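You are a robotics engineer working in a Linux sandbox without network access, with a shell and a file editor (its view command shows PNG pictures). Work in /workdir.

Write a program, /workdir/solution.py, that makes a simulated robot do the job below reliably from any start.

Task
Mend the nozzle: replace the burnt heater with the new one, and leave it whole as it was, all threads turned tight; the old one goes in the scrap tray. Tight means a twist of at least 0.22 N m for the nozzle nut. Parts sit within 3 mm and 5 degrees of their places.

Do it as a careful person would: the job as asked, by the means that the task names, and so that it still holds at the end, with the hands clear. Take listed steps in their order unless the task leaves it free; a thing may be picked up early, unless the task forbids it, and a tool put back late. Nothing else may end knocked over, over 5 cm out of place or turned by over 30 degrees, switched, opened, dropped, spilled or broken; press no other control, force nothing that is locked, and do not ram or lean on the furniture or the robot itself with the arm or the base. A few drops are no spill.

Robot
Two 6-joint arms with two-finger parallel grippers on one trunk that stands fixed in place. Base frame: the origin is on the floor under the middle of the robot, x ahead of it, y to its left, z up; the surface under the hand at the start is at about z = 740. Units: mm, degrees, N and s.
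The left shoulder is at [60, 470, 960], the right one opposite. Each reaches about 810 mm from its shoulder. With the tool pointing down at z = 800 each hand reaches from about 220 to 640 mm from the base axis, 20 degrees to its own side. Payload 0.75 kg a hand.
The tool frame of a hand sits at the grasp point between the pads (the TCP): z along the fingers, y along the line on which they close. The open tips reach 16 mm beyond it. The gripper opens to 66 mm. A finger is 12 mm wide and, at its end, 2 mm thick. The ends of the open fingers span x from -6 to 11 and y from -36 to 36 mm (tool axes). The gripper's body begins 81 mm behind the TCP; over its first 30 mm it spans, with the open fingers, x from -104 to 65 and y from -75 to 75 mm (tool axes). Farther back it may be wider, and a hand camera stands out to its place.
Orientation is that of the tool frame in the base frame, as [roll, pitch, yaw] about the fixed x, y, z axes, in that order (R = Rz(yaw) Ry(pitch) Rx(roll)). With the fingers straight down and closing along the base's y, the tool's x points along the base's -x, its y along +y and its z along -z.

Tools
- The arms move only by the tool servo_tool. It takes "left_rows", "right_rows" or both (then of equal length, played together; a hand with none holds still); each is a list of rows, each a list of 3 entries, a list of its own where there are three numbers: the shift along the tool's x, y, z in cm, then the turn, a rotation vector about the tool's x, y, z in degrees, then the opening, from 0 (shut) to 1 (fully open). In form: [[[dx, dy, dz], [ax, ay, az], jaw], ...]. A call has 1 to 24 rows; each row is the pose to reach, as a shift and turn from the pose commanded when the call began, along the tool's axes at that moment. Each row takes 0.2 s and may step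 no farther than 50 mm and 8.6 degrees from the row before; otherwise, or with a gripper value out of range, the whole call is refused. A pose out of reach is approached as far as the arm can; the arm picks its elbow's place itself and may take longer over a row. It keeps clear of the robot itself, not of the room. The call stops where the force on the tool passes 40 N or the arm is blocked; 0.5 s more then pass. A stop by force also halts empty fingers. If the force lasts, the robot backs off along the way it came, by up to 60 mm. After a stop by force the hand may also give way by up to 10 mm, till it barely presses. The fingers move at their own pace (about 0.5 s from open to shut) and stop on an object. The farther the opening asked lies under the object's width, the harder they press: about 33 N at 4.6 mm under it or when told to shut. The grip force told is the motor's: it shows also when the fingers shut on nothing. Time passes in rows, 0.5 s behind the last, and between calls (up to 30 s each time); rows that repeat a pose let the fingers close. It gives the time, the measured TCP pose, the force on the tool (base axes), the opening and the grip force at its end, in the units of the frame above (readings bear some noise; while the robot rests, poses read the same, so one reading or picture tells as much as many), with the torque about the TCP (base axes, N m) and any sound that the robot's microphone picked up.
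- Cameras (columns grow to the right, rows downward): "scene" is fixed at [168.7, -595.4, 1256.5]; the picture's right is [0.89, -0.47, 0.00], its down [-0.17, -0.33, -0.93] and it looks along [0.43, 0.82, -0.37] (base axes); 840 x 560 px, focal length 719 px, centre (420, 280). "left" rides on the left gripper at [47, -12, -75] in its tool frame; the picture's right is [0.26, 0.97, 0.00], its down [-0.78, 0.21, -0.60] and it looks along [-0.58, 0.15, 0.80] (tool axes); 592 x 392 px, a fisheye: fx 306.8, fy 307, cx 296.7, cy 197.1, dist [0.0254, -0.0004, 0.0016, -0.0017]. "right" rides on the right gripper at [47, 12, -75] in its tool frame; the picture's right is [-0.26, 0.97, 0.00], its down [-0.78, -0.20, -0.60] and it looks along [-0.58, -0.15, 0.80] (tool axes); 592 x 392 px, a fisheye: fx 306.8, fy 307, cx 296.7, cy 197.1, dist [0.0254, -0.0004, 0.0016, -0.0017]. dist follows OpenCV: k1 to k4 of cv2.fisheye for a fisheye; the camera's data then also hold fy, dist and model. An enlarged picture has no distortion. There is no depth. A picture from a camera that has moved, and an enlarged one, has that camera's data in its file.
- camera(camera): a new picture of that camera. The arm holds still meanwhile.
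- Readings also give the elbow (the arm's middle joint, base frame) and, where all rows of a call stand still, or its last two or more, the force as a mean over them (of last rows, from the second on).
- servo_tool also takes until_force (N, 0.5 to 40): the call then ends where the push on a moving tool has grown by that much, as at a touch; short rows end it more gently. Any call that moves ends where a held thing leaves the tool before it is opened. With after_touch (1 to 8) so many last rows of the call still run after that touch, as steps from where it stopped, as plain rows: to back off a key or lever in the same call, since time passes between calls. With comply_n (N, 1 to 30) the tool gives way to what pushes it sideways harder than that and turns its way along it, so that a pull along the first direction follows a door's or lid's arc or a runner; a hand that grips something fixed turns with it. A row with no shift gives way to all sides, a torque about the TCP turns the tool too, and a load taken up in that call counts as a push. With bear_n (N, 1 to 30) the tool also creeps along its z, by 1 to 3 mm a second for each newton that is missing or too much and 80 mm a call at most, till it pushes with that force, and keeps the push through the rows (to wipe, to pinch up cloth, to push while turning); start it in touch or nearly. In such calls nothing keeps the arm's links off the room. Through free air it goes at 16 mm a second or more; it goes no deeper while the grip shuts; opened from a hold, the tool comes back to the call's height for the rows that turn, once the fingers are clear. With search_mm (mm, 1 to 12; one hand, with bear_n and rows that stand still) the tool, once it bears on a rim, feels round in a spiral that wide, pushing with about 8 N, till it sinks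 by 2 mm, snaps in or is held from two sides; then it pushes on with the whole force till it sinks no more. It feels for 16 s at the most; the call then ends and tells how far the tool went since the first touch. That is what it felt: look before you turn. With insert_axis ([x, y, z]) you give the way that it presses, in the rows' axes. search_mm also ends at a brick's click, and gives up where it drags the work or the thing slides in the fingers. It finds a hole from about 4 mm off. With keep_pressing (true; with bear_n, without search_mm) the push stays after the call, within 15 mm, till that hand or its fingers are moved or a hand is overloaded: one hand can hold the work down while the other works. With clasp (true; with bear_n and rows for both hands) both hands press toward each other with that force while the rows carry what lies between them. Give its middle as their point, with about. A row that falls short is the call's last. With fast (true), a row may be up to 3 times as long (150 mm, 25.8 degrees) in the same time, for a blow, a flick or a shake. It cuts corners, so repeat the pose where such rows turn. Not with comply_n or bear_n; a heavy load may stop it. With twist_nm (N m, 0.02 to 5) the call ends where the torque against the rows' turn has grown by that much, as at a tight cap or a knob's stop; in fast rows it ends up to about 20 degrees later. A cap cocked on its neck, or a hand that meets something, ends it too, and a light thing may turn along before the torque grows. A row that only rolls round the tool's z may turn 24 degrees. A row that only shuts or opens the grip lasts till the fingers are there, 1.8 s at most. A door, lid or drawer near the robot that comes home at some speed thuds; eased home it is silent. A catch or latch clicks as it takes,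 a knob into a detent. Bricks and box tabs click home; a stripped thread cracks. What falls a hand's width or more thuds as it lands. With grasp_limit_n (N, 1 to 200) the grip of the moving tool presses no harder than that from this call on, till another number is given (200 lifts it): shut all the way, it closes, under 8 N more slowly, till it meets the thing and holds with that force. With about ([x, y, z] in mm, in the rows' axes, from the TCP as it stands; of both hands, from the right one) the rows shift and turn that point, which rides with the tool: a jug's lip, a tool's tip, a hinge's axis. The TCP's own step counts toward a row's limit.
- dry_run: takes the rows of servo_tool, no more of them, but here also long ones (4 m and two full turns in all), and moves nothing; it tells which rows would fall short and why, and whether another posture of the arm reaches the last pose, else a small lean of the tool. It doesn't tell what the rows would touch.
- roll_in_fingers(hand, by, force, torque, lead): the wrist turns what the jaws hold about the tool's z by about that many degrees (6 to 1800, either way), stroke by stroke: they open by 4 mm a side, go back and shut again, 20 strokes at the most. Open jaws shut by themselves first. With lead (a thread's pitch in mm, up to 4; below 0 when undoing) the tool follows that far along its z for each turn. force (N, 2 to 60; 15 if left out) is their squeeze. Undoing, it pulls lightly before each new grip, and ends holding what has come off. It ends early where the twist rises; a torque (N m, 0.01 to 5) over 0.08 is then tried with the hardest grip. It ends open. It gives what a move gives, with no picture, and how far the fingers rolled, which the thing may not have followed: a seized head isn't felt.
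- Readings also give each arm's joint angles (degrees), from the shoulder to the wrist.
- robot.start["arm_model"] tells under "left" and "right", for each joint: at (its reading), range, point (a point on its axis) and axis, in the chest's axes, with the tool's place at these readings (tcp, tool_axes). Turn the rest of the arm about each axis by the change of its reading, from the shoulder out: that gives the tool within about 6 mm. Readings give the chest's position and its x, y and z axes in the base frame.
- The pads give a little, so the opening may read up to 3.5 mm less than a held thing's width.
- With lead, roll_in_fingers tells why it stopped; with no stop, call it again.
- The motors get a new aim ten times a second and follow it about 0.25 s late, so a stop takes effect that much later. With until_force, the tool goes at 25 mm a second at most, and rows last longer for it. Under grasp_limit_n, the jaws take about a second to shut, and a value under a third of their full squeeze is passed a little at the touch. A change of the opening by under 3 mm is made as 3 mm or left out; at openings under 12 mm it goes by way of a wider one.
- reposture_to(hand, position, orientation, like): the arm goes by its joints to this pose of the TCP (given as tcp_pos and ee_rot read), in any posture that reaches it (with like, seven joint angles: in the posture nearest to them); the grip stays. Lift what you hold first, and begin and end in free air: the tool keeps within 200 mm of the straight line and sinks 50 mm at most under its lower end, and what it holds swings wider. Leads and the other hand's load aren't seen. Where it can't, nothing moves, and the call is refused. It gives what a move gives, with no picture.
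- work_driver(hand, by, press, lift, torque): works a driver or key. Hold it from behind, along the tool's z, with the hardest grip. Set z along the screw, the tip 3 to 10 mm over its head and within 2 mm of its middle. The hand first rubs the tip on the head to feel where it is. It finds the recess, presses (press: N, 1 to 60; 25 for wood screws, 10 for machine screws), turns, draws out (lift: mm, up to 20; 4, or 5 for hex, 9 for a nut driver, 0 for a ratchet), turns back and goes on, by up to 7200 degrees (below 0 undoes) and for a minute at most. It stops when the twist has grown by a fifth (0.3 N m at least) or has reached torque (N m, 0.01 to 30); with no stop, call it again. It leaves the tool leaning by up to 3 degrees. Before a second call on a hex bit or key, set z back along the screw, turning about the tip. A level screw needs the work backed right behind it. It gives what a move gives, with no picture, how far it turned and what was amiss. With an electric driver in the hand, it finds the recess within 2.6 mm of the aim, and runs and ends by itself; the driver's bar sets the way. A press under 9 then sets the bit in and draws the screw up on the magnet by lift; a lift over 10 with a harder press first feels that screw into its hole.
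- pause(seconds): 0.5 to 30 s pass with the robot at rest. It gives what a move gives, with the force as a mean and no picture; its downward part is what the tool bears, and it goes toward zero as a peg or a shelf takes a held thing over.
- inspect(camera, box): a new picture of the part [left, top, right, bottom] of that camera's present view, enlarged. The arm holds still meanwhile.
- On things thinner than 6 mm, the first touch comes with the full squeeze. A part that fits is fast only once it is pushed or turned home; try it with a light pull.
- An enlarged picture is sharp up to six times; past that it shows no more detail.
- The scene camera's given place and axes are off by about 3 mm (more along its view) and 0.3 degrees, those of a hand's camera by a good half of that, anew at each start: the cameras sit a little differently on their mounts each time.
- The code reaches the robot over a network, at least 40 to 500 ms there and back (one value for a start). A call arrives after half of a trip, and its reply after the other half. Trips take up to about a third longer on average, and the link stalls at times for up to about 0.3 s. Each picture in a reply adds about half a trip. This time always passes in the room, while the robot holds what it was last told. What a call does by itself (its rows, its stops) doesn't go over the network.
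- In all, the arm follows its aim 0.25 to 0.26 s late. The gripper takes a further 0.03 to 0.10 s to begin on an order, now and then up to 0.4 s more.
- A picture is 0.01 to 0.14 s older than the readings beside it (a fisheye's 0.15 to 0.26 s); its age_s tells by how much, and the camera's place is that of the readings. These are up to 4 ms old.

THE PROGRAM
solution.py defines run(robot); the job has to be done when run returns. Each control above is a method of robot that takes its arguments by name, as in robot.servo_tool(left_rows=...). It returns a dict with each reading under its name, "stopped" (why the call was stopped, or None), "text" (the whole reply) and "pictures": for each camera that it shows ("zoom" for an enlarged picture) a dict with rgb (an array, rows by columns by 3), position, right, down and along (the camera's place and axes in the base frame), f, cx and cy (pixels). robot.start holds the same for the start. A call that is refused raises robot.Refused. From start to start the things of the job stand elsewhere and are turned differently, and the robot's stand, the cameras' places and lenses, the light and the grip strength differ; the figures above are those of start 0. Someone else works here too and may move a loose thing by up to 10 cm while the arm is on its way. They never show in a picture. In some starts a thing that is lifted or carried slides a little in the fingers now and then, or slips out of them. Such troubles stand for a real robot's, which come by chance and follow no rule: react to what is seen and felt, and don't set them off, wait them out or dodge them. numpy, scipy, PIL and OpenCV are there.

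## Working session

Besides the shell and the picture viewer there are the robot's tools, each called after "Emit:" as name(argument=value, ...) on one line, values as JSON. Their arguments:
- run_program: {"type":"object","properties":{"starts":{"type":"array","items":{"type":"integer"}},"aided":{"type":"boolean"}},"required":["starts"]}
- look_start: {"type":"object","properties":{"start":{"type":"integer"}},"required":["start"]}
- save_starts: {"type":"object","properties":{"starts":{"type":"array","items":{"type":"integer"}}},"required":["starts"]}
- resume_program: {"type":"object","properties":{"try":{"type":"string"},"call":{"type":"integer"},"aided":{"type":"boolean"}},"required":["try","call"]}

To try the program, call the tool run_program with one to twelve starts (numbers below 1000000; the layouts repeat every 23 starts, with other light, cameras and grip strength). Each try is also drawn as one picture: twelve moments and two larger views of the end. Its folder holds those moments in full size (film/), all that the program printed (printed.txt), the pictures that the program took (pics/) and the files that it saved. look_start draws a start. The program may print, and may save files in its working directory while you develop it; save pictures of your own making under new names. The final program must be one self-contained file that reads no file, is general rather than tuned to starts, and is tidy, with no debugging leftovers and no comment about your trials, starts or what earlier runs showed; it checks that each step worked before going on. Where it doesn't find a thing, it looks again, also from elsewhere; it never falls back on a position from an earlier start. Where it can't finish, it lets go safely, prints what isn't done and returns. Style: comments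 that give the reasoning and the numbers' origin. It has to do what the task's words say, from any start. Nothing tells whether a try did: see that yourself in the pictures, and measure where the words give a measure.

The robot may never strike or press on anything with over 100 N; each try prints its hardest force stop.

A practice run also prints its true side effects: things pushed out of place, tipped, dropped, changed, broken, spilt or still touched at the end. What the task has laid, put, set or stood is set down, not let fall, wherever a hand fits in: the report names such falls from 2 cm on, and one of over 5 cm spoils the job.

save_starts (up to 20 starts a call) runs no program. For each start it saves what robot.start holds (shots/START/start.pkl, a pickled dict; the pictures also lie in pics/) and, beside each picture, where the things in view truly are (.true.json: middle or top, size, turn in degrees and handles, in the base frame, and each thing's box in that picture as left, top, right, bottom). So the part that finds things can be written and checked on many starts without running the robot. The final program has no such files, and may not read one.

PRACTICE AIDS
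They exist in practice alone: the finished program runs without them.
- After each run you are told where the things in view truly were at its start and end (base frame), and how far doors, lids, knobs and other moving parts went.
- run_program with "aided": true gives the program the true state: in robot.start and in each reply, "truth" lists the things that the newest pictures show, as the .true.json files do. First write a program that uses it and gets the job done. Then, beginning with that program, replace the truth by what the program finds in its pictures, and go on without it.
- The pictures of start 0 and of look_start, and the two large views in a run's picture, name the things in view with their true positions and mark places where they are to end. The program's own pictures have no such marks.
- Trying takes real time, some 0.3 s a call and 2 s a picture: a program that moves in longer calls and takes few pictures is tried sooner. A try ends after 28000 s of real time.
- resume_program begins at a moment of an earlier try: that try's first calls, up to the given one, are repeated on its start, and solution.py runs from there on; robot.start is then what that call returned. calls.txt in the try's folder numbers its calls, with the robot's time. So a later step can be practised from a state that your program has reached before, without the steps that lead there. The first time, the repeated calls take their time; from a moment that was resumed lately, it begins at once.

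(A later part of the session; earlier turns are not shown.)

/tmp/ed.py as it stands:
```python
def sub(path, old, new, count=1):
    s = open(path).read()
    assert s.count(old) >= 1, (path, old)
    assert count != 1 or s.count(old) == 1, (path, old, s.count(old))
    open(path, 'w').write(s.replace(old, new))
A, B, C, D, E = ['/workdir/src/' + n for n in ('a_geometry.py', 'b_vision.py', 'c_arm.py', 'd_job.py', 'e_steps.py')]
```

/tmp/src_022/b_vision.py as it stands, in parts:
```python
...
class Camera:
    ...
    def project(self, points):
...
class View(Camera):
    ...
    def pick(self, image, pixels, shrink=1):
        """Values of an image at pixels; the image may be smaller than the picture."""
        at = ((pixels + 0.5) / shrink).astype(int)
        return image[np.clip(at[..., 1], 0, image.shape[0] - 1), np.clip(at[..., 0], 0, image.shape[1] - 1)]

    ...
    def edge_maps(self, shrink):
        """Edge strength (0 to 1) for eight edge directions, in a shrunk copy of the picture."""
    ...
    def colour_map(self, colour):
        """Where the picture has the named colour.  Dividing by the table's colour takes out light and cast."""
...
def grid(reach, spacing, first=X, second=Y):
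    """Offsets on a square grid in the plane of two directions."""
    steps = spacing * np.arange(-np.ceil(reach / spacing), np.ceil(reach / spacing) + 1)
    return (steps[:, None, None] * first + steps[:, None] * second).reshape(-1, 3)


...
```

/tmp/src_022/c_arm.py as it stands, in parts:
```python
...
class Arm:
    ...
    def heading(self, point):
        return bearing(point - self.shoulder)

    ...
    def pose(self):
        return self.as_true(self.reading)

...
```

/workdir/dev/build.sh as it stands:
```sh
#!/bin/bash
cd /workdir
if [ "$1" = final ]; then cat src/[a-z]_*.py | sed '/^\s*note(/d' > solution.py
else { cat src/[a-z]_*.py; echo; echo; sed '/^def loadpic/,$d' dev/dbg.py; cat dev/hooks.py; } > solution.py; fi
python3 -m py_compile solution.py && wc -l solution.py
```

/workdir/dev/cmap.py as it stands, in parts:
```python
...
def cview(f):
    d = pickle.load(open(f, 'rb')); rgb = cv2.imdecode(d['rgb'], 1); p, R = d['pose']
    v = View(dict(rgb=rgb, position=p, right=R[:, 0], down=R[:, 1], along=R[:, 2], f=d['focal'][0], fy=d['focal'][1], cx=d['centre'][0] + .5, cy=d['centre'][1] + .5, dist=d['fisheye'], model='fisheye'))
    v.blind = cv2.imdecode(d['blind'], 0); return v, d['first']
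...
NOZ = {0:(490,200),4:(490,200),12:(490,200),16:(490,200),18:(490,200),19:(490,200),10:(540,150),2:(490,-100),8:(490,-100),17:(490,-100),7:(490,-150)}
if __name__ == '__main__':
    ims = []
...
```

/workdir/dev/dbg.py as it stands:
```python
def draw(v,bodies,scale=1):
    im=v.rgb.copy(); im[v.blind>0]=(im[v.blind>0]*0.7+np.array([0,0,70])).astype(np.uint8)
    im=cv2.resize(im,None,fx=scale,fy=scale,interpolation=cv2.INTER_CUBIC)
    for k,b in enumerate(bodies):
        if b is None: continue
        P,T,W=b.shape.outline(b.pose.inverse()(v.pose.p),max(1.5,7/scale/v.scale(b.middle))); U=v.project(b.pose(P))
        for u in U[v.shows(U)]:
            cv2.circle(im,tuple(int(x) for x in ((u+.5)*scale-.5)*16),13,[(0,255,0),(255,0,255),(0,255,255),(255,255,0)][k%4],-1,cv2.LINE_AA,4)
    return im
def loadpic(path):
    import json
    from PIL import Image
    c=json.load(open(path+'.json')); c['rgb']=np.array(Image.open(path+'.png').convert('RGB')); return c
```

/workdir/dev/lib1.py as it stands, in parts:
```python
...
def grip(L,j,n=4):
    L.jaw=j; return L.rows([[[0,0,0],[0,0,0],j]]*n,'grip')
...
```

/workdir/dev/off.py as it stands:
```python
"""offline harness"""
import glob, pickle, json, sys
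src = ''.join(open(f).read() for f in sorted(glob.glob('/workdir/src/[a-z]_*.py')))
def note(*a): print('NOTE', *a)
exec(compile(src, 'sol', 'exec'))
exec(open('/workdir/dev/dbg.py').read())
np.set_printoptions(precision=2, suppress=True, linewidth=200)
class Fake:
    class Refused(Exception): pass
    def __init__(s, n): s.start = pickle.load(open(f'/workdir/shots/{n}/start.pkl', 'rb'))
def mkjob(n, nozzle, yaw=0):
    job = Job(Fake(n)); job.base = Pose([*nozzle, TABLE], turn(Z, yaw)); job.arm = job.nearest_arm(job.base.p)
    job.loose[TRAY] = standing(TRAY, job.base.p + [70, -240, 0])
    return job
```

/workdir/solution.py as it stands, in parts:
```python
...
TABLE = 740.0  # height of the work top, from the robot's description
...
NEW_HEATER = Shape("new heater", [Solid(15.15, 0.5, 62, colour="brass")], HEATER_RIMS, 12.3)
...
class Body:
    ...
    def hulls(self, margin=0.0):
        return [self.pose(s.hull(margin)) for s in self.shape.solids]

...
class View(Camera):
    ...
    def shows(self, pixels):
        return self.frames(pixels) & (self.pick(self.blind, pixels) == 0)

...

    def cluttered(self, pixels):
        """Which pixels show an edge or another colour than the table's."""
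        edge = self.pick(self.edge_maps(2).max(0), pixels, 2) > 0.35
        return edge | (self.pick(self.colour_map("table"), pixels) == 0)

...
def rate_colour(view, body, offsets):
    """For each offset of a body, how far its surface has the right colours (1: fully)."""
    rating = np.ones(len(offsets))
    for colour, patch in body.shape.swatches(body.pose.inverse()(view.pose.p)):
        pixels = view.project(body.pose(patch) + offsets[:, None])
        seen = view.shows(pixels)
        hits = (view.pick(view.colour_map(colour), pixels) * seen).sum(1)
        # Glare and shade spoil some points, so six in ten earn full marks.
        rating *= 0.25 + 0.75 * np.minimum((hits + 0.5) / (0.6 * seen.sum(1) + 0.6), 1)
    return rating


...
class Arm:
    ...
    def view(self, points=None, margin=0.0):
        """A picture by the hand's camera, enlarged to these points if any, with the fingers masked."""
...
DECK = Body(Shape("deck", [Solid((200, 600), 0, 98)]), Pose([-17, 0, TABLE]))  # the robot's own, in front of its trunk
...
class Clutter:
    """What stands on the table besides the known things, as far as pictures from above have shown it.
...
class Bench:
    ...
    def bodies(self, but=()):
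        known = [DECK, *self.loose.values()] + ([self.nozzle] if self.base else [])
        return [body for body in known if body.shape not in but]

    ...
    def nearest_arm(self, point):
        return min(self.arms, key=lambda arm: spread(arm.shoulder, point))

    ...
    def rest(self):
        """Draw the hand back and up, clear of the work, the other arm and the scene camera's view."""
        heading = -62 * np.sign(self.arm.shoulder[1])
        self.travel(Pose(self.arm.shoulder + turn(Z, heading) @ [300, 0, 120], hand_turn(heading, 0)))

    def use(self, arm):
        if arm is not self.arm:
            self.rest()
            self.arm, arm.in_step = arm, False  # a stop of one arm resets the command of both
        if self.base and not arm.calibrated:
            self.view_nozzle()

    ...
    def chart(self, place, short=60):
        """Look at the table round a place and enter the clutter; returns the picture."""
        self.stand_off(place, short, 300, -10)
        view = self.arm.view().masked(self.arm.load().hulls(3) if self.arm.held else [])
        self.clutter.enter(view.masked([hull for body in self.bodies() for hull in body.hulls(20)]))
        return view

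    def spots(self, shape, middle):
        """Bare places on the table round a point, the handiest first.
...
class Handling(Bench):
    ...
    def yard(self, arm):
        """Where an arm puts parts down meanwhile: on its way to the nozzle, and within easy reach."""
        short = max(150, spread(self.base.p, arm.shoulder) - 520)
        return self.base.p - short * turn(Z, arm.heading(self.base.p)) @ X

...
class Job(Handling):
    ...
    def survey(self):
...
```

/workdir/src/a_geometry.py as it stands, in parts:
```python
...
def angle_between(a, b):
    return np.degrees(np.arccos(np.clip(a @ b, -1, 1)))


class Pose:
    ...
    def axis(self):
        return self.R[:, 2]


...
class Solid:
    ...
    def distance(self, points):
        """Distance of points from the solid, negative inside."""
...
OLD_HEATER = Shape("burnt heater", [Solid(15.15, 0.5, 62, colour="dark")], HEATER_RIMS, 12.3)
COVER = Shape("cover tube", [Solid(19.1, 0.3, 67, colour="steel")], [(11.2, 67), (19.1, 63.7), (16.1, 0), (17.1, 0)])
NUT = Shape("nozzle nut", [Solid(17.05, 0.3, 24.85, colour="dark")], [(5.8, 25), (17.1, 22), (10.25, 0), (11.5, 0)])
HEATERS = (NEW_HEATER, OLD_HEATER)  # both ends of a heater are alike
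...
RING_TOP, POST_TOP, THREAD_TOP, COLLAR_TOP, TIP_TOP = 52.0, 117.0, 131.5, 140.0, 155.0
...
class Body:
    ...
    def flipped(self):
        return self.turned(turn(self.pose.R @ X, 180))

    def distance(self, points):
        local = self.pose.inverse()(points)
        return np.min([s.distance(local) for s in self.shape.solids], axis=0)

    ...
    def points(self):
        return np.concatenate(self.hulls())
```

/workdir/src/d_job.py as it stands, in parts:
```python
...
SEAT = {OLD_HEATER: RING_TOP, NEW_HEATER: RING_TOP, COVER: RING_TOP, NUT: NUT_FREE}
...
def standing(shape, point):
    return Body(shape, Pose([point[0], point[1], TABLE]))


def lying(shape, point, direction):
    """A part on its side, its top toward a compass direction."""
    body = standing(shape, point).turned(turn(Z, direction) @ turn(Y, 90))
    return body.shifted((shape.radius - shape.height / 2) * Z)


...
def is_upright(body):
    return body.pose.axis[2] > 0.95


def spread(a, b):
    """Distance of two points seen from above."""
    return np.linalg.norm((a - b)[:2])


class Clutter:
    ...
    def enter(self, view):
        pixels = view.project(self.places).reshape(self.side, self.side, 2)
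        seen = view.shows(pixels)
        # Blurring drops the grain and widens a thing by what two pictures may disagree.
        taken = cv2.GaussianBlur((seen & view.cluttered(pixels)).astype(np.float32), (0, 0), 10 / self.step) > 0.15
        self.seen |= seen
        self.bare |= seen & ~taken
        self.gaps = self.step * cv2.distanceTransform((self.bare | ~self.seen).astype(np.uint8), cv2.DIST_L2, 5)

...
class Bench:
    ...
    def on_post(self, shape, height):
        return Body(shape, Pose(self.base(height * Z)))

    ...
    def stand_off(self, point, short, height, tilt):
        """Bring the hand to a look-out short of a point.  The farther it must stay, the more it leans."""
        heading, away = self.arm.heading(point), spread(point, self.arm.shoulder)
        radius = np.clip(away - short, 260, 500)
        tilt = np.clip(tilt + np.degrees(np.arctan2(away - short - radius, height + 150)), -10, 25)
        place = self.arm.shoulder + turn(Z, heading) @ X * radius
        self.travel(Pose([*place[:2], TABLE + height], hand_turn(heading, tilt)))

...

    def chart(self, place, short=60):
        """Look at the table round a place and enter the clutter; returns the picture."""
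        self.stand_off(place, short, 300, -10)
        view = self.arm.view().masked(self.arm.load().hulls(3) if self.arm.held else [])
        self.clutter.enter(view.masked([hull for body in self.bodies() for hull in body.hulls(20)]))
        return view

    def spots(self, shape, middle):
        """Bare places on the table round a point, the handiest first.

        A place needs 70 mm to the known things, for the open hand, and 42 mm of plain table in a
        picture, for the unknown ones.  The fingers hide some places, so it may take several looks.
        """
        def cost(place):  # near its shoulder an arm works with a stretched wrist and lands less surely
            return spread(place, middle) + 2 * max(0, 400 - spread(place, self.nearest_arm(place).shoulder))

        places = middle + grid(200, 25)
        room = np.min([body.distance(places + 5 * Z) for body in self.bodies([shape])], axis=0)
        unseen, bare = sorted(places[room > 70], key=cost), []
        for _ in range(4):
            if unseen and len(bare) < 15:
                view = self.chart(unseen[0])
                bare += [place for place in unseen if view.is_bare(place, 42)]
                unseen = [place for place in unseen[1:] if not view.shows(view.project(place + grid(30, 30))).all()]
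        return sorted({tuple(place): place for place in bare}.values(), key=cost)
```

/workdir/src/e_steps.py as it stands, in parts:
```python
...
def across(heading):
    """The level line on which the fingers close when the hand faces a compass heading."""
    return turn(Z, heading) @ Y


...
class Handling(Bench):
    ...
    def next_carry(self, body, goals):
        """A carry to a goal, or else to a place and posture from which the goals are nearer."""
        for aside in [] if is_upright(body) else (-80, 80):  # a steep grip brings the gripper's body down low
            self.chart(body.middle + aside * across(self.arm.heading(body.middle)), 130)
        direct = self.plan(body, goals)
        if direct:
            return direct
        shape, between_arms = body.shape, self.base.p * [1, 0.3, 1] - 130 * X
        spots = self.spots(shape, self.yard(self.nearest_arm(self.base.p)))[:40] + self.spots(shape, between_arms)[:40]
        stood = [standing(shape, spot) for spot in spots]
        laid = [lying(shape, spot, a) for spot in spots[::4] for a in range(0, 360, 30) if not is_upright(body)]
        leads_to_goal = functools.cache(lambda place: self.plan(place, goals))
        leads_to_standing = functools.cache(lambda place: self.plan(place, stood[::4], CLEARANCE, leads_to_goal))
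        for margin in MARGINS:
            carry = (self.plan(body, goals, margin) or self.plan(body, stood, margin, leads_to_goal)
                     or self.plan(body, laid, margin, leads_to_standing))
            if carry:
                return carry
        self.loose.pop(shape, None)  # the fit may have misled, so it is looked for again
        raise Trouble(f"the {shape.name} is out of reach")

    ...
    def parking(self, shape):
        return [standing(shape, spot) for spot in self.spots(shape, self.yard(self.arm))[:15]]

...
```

View /tmp/m.png

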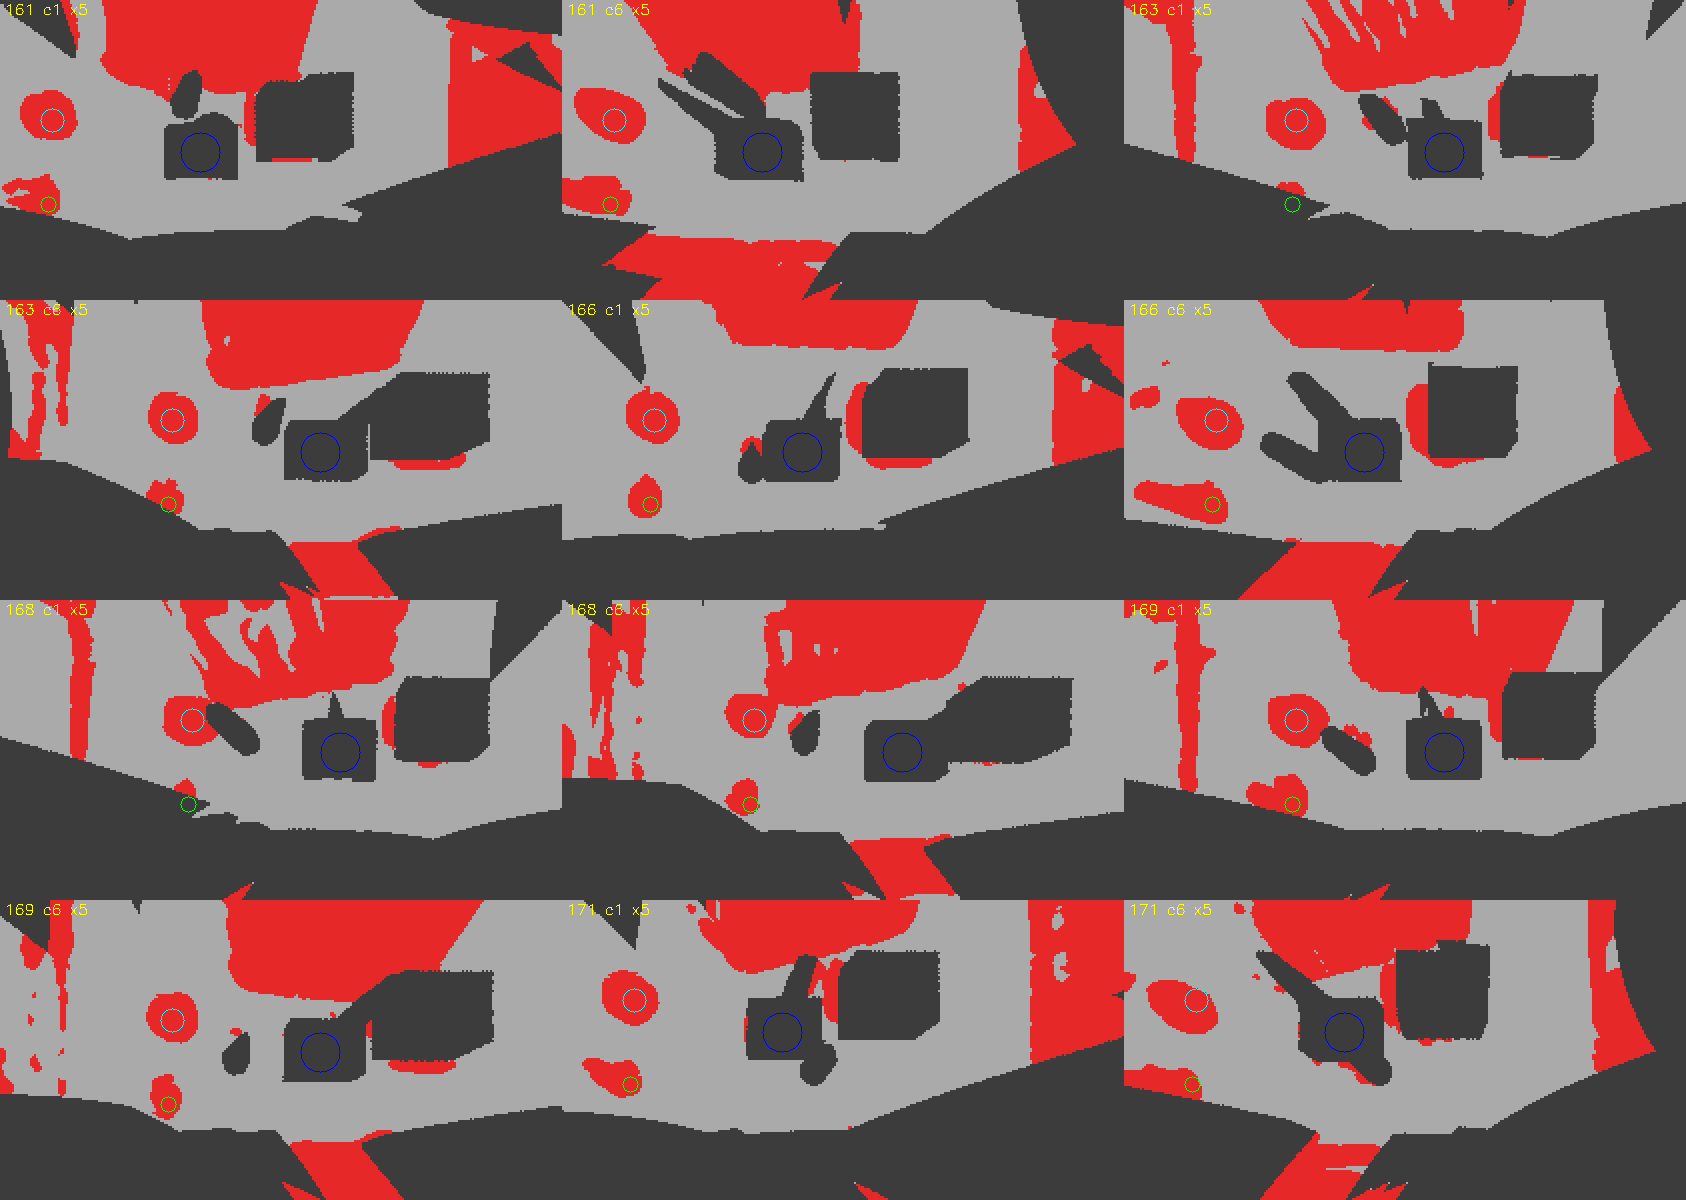

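```bash
cd /workdir; cat > /tmp/t20.py <<'E'
import sys; sys.argv=['x']
exec(open('/workdir/dev/cmap.py').read().split("if __name__")[0])
ims=[]
for f in ['runs/023_start166/c001.pkl','runs/023_start166/c004.pkl','runs/023_start169/c001.pkl','runs/023_start171/c004.pkl','runs/023_start163/c008.pkl','runs/023_start161/c002.pkl']:
    v,_=cview(f); g=np.stack(np.meshgrid(np.arange(592),np.arange(392)),-1).astype(float)
    e=v.pick(v.edge_maps(2).max(0),g,2)>0.35; c=v.colour_map('table')==0
    im=v.rgb.copy(); im[c]=im[c]//2+np.array([0,100,0],np.uint8); im[e]=(255,255,0); im[v.blind>0]=v.rgb[v.blind>0]//2+np.array([0,0,60],np.uint8); ims.append(im)
Image.fromarray(np.vstack([np.hstack(ims[:3]),np.hstack(ims[3:])])).save('/tmp/m.png')
E
python3 /tmp/t20.py
```

```text
(no output)
```

View /tmp/m.png

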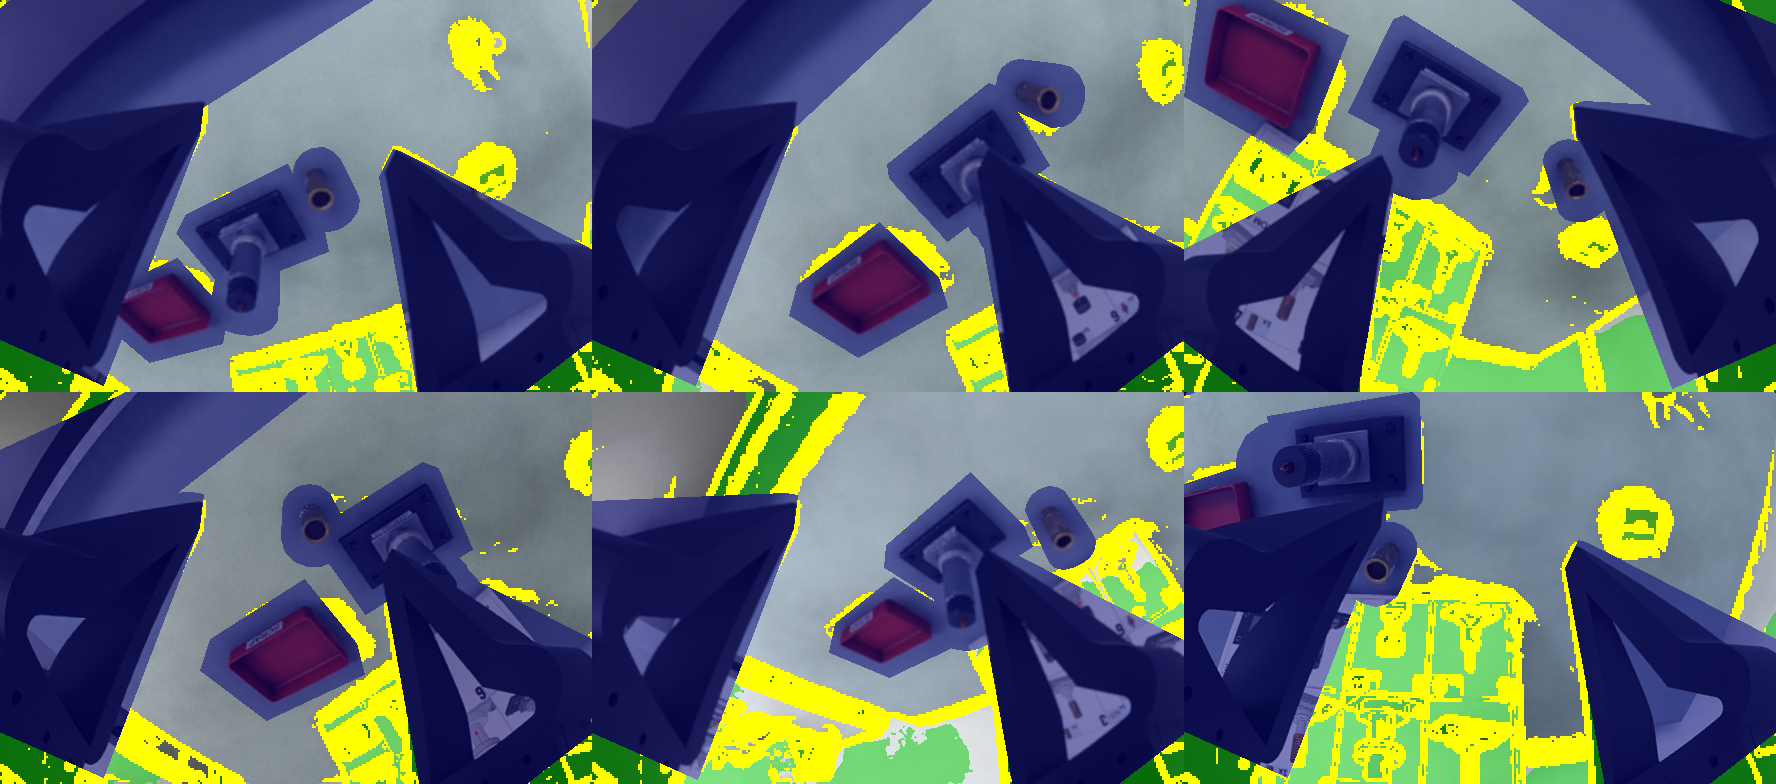

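```bash
cd /workdir; python3 - <<'E'
exec(open('/tmp/ed.py').read())
sub(B, '''    def cluttered(self, pixels):
        """Which pixels show an edge or another colour than the table's."""
        edge = self.pick(self.edge_maps(2).max(0), pixels, 2) > 0.35
''', '''    def cluttered(self, pixels, strength=0.35):
        """Which pixels show an edge of this strength, or another colour than the table's."""
        edge = self.pick(self.edge_maps(2).max(0), pixels, 2) > strength
''')
sub(D, '''        seen = view.shows(pixels)
        # Blurring drops the grain and widens a thing by what two pictures may disagree.
        taken = cv2.GaussianBlur((seen & view.cluttered(pixels)).astype(np.float32), (0, 0), 10 / self.step) > 0.15
''', '''        seen = view.shows(pixels)
        hits = seen & view.cluttered(pixels, 0.6)  # the edges of shadows are weaker
        # Blurring drops the grain and widens a thing by what two pictures may disagree.
        taken = cv2.GaussianBlur(hits.astype(np.float32), (0, 0), 10 / self.step) > 0.15
''')
sub(D, "for body in self.bodies() for hull in body.hulls(20)]", "for body in self.bodies([DECK.shape]) for hull in body.hulls(20)]")
E
cat > dev/e14.py <<'E'


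def _run(robot):
    job = Job(robot); job.survey()
    job.clutter = Clutter()
    for arm in sorted(job.arms, key=lambda arm: arm is not job.arm):
        job.use(arm)
        for y in (-90, -270): job.chart(np.array([400, arm.shoulder[1] + y * np.sign(arm.shoulder[1]), TABLE]))
    job.spots(NEW_HEATER, job.yard(job.nearest_arm(job.base.p))); job.spots(NEW_HEATER, job.base.p * [1, 0.3, 1] - 130 * X)
    job.rest()
E
dev/build.sh; cat dev/e14.py >> solution.py
```

```text
1856 solution.py
```

Emit:
run_program(starts=[169,171,168,163,166,161], aided=true)

```text
start 169: the program ran to its end; ended at 88 s after 35 calls; force stops 0; side effects: none; picture: runs/024_start169/film.png
truly, at the start (base frame, mm): insulating ring middle [490.0, -100.0, 787.0], turned -90.0 degrees; new heater middle [475.0, 112.0, 771.0], turned -154.0 degrees; cover tube middle [490.0, -100.0, 825.0], turned -90.0 degrees; copper tip middle [490.0, -100.0, 877.0], turned -90.0 degrees; nozzle nut middle [490.0, -100.0, 872.0], turned -90.0 degrees; scrap top [560.0, -340.0, 744.0], turned -90.0 degrees; geared core middle [360.0, 280.0, 780.0], turned -81.0 degrees
truly, at the end (base frame, mm): insulating ring middle [490.0, -100.0, 787.0], turned -90.0 degrees; new heater middle [475.0, 112.0, 771.0], turned -154.0 degrees; cover tube middle [490.0, -100.0, 825.0], turned -90.0 degrees; copper tip middle [490.0, -100.0, 877.0], turned -90.0 degrees; nozzle nut middle [490.0, -100.0, 872.0], turned -90.0 degrees; scrap top [560.0, -340.0, 744.0], turned -90.0 degrees; geared core middle [360.0, 280.0, 780.0], turned -81.0 degrees

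start 171: the program ran to its end; ended at 93 s after 34 calls; force stops 0; side effects: none; picture: runs/024_start171/film.png
truly, at the start (base frame, mm): insulating ring middle [540.0, 150.0, 787.0], turned -90.0 degrees; new heater middle [447.0, 72.0, 771.0], turned -127.0 degrees; cover tube middle [540.0, 150.0, 825.0], turned -90.0 degrees; copper tip middle [540.0, 150.0, 877.0], turned -90.0 degrees; nozzle nut middle [540.0, 150.0, 872.0], turned -90.0 degrees; scrap top [610.0, -90.0, 744.0], turned -90.0 degrees
truly, at the end (base frame, mm): insulating ring middle [540.0, 150.0, 787.0], turned -90.0 degrees; new heater middle [447.0, 72.0, 771.0], turned -127.0 degrees; cover tube middle [540.0, 150.0, 825.0], turned -90.0 degrees; copper tip middle [540.0, 150.0, 877.0], turned -90.0 degrees; nozzle nut middle [540.0, 150.0, 872.0], turned -90.0 degrees; scrap top [610.0, -90.0, 744.0], turned -90.0 degrees

start 168: the program ran to its end; ended at 106 s after 37 calls; force stops 0; side effects: none; picture: runs/024_start168/film.png
truly, at the start (base frame, mm): insulating ring middle [490.0, -150.0, 787.0], turned -90.0 degrees; new heater middle [529.0, 98.0, 771.0], turned 47.0 degrees; cover tube middle [490.0, -150.0, 825.0], turned -90.0 degrees; copper tip middle [490.0, -150.0, 877.0], turned -90.0 degrees; nozzle nut middle [490.0, -150.0, 872.0], turned -90.0 degrees; scrap top [560.0, -390.0, 744.0], turned -90.0 degrees; geared core middle [360.0, 230.0, 780.0], turned -81.0 degrees; tip holder middle [570.0, 220.0, 751.0], turned -90.0 degrees
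truly, at the end (base frame, mm): insulating ring middle [490.0, -150.0, 787.0], turned -90.0 degrees; new heater middle [529.0, 98.0, 771.0], turned 47.0 degrees; cover tube middle [490.0, -150.0, 825.0], turned -90.0 degrees; copper tip middle [490.0, -150.0, 877.0], turned -90.0 degrees; nozzle nut middle [490.0, -150.0, 872.0], turned -90.0 degrees; scrap top [560.0, -390.0, 744.0], turned -90.0 degrees; geared core middle [360.0, 230.0, 780.0], turned -81.0 degrees

start 163: the program ran to its end; ended at 92 s after 37 calls; force stops 0; side effects: none; picture: runs/024_start163/film.png
truly, at the start (base frame, mm): insulating ring middle [490.0, -100.0, 787.0], turned -90.0 degrees; new heater middle [553.0, 41.0, 771.0], turned 146.0 degrees; cover tube middle [490.0, -100.0, 825.0], turned -90.0 degrees; copper tip middle [490.0, -100.0, 877.0], turned -90.0 degrees; nozzle nut middle [490.0, -100.0, 872.0], turned -90.0 degrees; scrap top [560.0, -340.0, 744.0], turned -90.0 degrees; geared core middle [360.0, 280.0, 780.0], turned -81.0 degrees
truly, at the end (base frame, mm): insulating ring middle [490.0, -100.0, 787.0], turned -90.0 degrees; new heater middle [553.0, 41.0, 771.0], turned 146.0 degrees; cover tube middle [490.0, -100.0, 825.0], turned -90.0 degrees; copper tip middle [490.0, -100.0, 877.0], turned -90.0 degrees; nozzle nut middle [490.0, -100.0, 872.0], turned -90.0 degrees; scrap top [560.0, -340.0, 744.0], turned -90.0 degrees; geared core middle [360.0, 280.0, 780.0], turned -81.0 degrees

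start 166: the program ran to its end; ended at 88 s after 33 calls; force stops 0; side effects: none; picture: runs/024_start166/film.png
truly, at the start (base frame, mm): insulating ring middle [490.0, 100.0, 787.0], turned -90.0 degrees; new heater middle [455.0, 223.0, 771.0], turned 58.0 degrees; cover tube middle [490.0, 100.0, 825.0], turned -90.0 degrees; copper tip middle [490.0, 100.0, 877.0], turned -90.0 degrees; nozzle nut middle [490.0, 100.0, 872.0], turned -90.0 degrees; scrap top [560.0, -140.0, 744.0], turned -90.0 degrees; scrap tray middle [560.0, -140.0, 757.0], turned -90.0 degrees
truly, at the end (base frame, mm): insulating ring middle [490.0, 100.0, 787.0], turned -90.0 degrees; new heater middle [455.0, 223.0, 771.0], turned 58.0 degrees; cover tube middle [490.0, 100.0, 825.0], turned -90.0 degrees; copper tip middle [490.0, 100.0, 877.0], turned -90.0 degrees; nozzle nut middle [490.0, 100.0, 872.0], turned -90.0 degrees; scrap top [560.0, -140.0, 744.0], turned -90.0 degrees; geared core middle [360.0, 480.0, 780.0], turned -81.0 degrees

start 161: the program ran to its end; ended at 85 s after 33 calls; force stops 0; side effects: none; picture: runs/024_start161/film.png
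truly, at the start (base frame, mm): insulating ring middle [490.0, 200.0, 787.0], turned -90.0 degrees; new heater middle [617.0, 241.0, 771.0], turned 145.0 degrees; cover tube middle [490.0, 200.0, 825.0], turned -90.0 degrees; copper tip middle [490.0, 200.0, 877.0], turned -90.0 degrees; nozzle nut middle [490.0, 200.0, 872.0], turned -90.0 degrees; scrap top [560.0, -40.0, 744.0], turned -90.0 degrees; scrap tray middle [560.0, -40.0, 757.0], turned -90.0 degrees
truly, at the end (base frame, mm): insulating ring middle [490.0, 200.0, 787.0], turned -90.0 degrees; new heater middle [617.0, 241.0, 771.0], turned 145.0 degrees; cover tube middle [490.0, 200.0, 825.0], turned -90.0 degrees; copper tip middle [490.0, 200.0, 877.0], turned -90.0 degrees; nozzle nut middle [490.0, 200.0, 872.0], turned -90.0 degrees; scrap top [560.0, -40.0, 744.0], turned -90.0 degrees
```

```bash
cd /workdir; python3 dev/cmap.py runs/024_*
```

```text
(no output)
```

View /tmp/m.png

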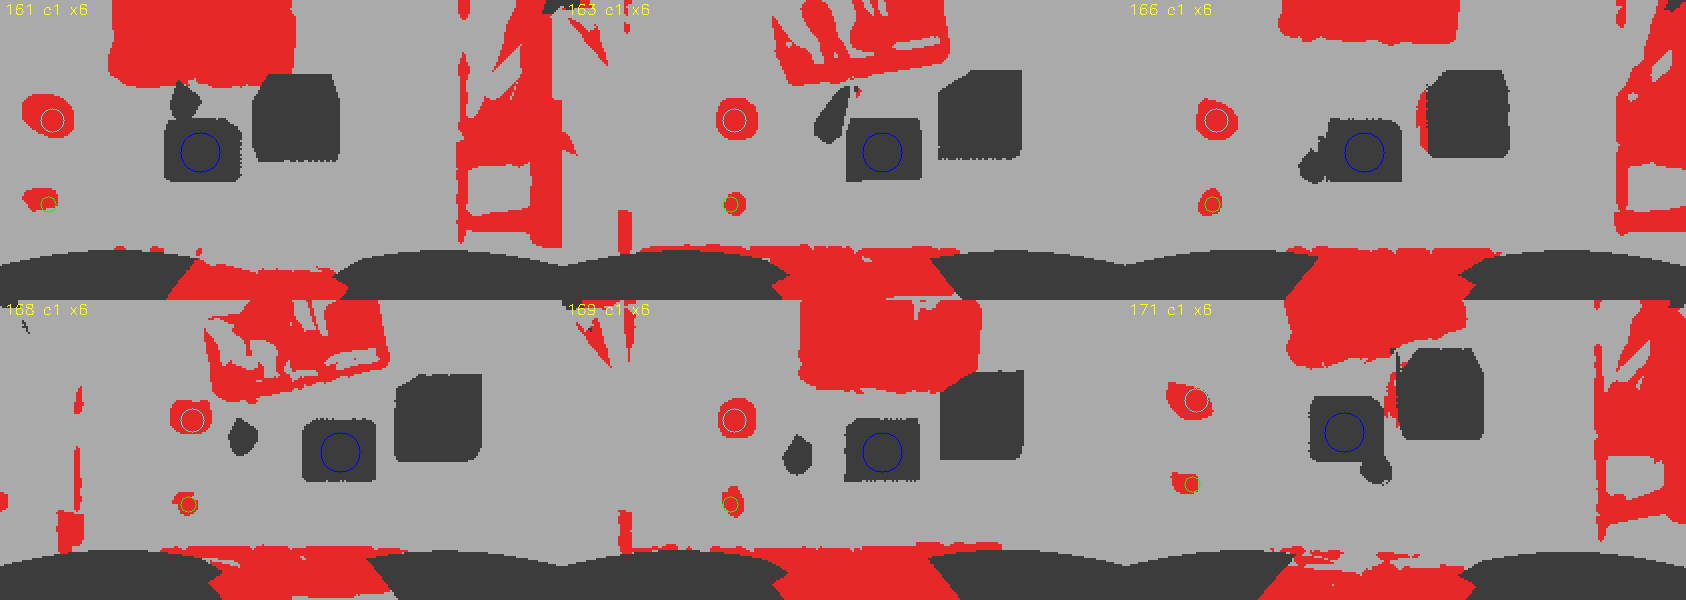

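```bash
cd /workdir; python3 - <<'E'
exec(open('/tmp/ed.py').read())
sub(D, '''        pixels = view.project(self.places).reshape(self.side, self.side, 2)
        seen = view.shows(pixels)
''', '''        # Far places show too inexactly, and those next to the deck lie in its shadow.
        clear = (np.linalg.norm(self.places - view.pose.p, axis=1) < 650) & (DECK.distance(self.places) > 85)
        pixels = view.project(self.places).reshape(self.side, self.side, 2)
        seen = view.shows(pixels) & clear.reshape(self.side, self.side)
''')
sub(D, '''    def chart(self, place, short=60):
        """Look at the table round a place and enter the clutter; returns the picture."""
        self.stand_off(place, short, 300, -10)
''', '''    def chart(self, place):
        """Look at the table round a place and enter the clutter; returns the picture."""
        self.stand_off(place, 60, 300, -10)
''')
sub(D, '''    def spots(self, shape, middle):''', '''    def chart_table(self, last_arm):
        for arm in sorted(self.arms, key=lambda arm: arm is last_arm):
            self.use(arm)
            for share in (0.8, 0.4):
                self.chart(np.array([400, share * arm.shoulder[1], TABLE]))

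    def spots(self, shape, middle):''')
sub(E, '''        for aside in [] if is_upright(body) else (-80, 80):  # a steep grip brings the gripper's body down low
            self.chart(body.middle + aside * across(self.arm.heading(body.middle)), 130)
''', '''        if not is_upright(body):  # setting it up takes steep grips, which bring the gripper's body down low
            self.chart_table(self.nearest_arm(body.middle))
''')
sub(E, '''        spots = self.spots(shape, self.yard(self.nearest_arm(self.base.p)))[:40] + self.spots(shape, between_arms)[:40]
''', '''        spots = [spot for middle in (self.yard(self.nearest_arm(self.base.p)), between_arms)
                 for spot in self.spots(shape, middle)[:40]]
''')
E
cat /tmp/t6.py; python3 dev/cmap.py runs/024_*
```

```text
exec(open('/workdir/dev/off.py').read())
import time
rng = np.random.default_rng(int(sys.argv[1]))
def mk(n, noz):
    job = mkjob(n, noz); job.stack = {OLD_HEATER: RING_TOP}
    def spots(shape, middle):
        cost = lambda place: spread(place, middle) + 2 * max(0, 400 - spread(place, job.nearest_arm(place).shoulder))
        places = middle + grid(200, 25)
        room = np.min([b.distance(places + 5 * Z) for b in job.bodies([shape])], axis=0)
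        return sorted([p for p in places[room > 70] if 300 < p[0] < 680], key=cost)
    job.spots = spots
    return job
res = collections.Counter()
for trial in range(int(sys.argv[2])):
    n, noz = [(0,(490,200)),(1,(490,100)),(10,(540,150)),(2,(490,-100)),(7,(490,-150))][trial % 5]
    job = mk(n, noz); shape = [COVER, NUT, NEW_HEATER][trial % 3]
    for other in (NUT, COVER):
        if other is not shape: job.loose[other] = job.parking(other)[0]
    while True:
        p = (job.base.p + job.yard) / 2 + [*rng.normal(0, 90, 2), 0]
        body = lying(shape, p, rng.uniform(0, 360)) if rng.random() < .8 else standing(shape, p).flipped()
        if p[0] > 200 and min(b.distance(body.points()).min() for b in job.bodies()) > 1: break
    b0 = body; path = []; t = time.time()
    if shape is not NUT: job.stack = {}
    goals = [job.on_post(shape, SEAT[shape])]
    if shape in HEATERS and body.pose.axis[2] < -.9: body = body.flipped()
    try:
        for k in range(6):
            job.loose[shape] = body
            c = job.next_carry(body, goals); path.append((c.arm.side[0], round(angle_between(c.grip.pose.axis, -Z)))); job.arm = c.arm
            body = c.goal
            if c.goal is goals[0]: break
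        else: path.append('LOOP')
    except Trouble as e: path.append('FAIL')
    res[len(path) if path[-1] not in ('FAIL','LOOP') else path[-1]] += 1
    if path[-1] in ('FAIL','LOOP'): print(noz, shape.name, b0.middle, b0.pose.axis, f'r={spread(b0.middle, job.nearest_arm(job.base.p).shoulder):.0f} rel={bearing(b0.pose.axis)-job.nearest_arm(job.base.p).heading(b0.middle):.0f}', path, f'{time.time()-t:.1f}s', flush=True)
print(res)
```

View /tmp/m.png

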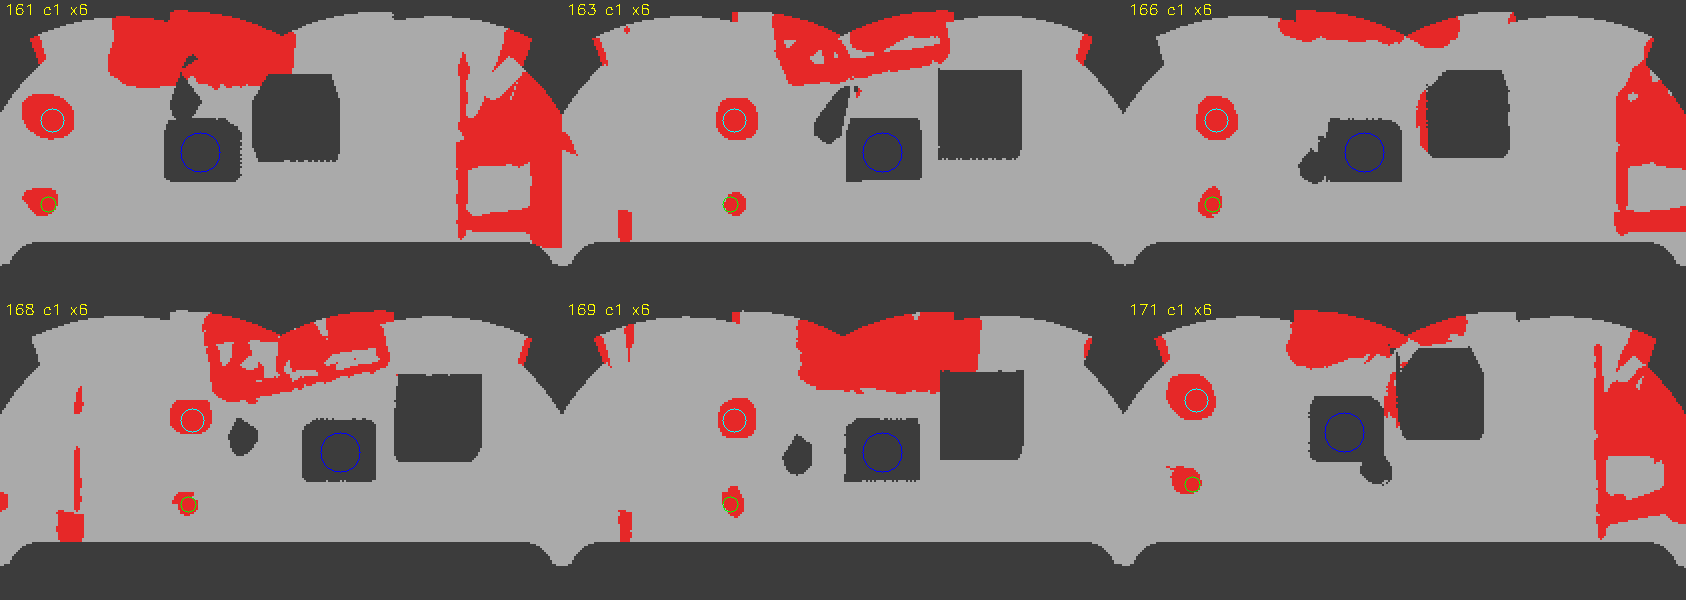

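```bash
cd /workdir; cat > /tmp/t6.py <<'E'
exec(open('/workdir/dev/off.py').read())
import time
rng = np.random.default_rng(int(sys.argv[1])); WITH = int(sys.argv[3])
HS = {0:[(617,241),(616,153),(588,108),(575,250)],1:[(613,209),(456,222),(499,280),(448,272),(322,102),(392,104),(639,149)],10:[(447,72)],2:[(553,41),(475,111),(617,81)],7:[(529,98)]}
def mk(n, noz):
    job = mkjob(n, noz); job.stack = {OLD_HEATER: RING_TOP}
    c = Clutter(); P = c.places[:, :2]
    taken = (np.linalg.norm(P - np.add(noz, (-130, 380)), axis=1) < 30) | (np.linalg.norm(P - np.add(noz, (80, 370)), axis=1) < 52) | ((P[:, 0] > noz[0] + 175) & (abs(P[:, 1] - noz[1]) < 230))
    c.gaps = 5 * cv2.distanceTransform((~taken).reshape(c.side, c.side).astype(np.uint8), cv2.DIST_L2, 5)
    if WITH: job.clutter = c
    job.c = c
    def spots(shape, middle):
        cost = lambda place: spread(place, middle) + 2 * max(0, 400 - spread(place, job.nearest_arm(place).shoulder))
        places = middle + grid(200, 25)
        room = np.min([b.distance(places + 5 * Z) for b in job.bodies([shape])], axis=0)
        return sorted([p for p in places[(room > 70) & (c.distance(places) > 42)] if 300 < p[0] < 680], key=cost)
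    job.spots = spots; job.chart_table = lambda arm: None
    return job
res = collections.Counter()
for trial in range(int(sys.argv[2])):
    n, noz = [(0,(490,200)),(1,(490,100)),(10,(540,150)),(2,(490,-100)),(7,(490,-150))][trial % 5]
    job = mk(n, noz); shape = [COVER, NUT, NEW_HEATER][trial % 3]
    for other in (NUT, COVER):
        if other is not shape: job.loose[other] = job.parking(other)[0]
    while True:
        p = (job.base.p + job.yard(job.arm)) / 2 + [*rng.normal(0, 90, 2), 0]
        if shape is NEW_HEATER: p = np.r_[HS[n][rng.integers(len(HS[n]))] + rng.normal(0, 50, 2), TABLE]
        body = lying(shape, p, rng.uniform(0, 360)) if rng.random() < .8 else standing(shape, p).flipped()
        if p[0] > 200 and min(b.distance(body.points()).min() for b in job.bodies() + [job.c]) > 1: break
    b0 = body; path = []; t = time.time()
    if shape is not NUT: job.stack = {}
    goals = [job.on_post(shape, SEAT[shape])]
    if shape in HEATERS and body.pose.axis[2] < -.9: body = body.flipped()
    try:
        for k in range(6):
            job.loose[shape] = body
            c = job.next_carry(body, goals); path.append((c.arm.side[0], round(angle_between(c.grip.pose.axis, -Z)))); job.arm = c.arm
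            body = c.goal
            if c.goal is goals[0]: break
        else: path.append('LOOP')
    except Trouble as e: path.append('FAIL')
    res[len(path) if path[-1] not in ('FAIL','LOOP') else path[-1]] += 1
    if path[-1] in ('FAIL','LOOP'): print(noz, shape.name, b0.middle, b0.pose.axis, f'r={spread(b0.middle, job.nearest_arm(b0.middle).shoulder):.0f} gap={job.c.distance(b0.points()).min():.0f}', path, f'{time.time()-t:.1f}s', flush=True)
print(res)
E
(timeout 560 python3 /tmp/t6.py 1 75 1 > /tmp/o1.txt 2>&1 &  timeout 560 python3 /tmp/t6.py 1 75 0 > /tmp/o0.txt 2>&1; wait); cat /tmp/o1.txt; echo; cat /tmp/o0.txt
```

```text
(490, -100) nozzle nut [ 463.1  -207.53  752.5 ] [ 0. -0. -1.] r=481 gap=190 ['FAIL'] 0.1s
(490, 200) new heater [629.05  98.04 755.15] [0.23 0.97 0.  ] r=680 gap=20 ['FAIL'] 0.5s
(490, -150) nozzle nut [ 621.62 -112.62  752.5 ] [ 0. -0. -1.] r=666 gap=30 ['FAIL'] 0.1s
Counter({3: 49, 2: 20, 1: 3, 'FAIL': 3})

(490, -100) nozzle nut [ 463.1  -207.53  752.5 ] [ 0. -0. -1.] r=481 gap=190 ['FAIL'] 0.1s
(490, 200) new heater [629.05  98.04 755.15] [0.23 0.97 0.  ] r=680 gap=20 ['FAIL'] 0.5s
(490, -150) nozzle nut [ 621.62 -112.62  752.5 ] [ 0. -0. -1.] r=666 gap=30 ['FAIL'] 0.1s
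Counter({3: 46, 2: 23, 1: 3, 'FAIL': 3})
```

```bash
cd /workdir; dev/build.sh; cat dev/e13.py >> solution.py
```

```text
1865 solution.py
```

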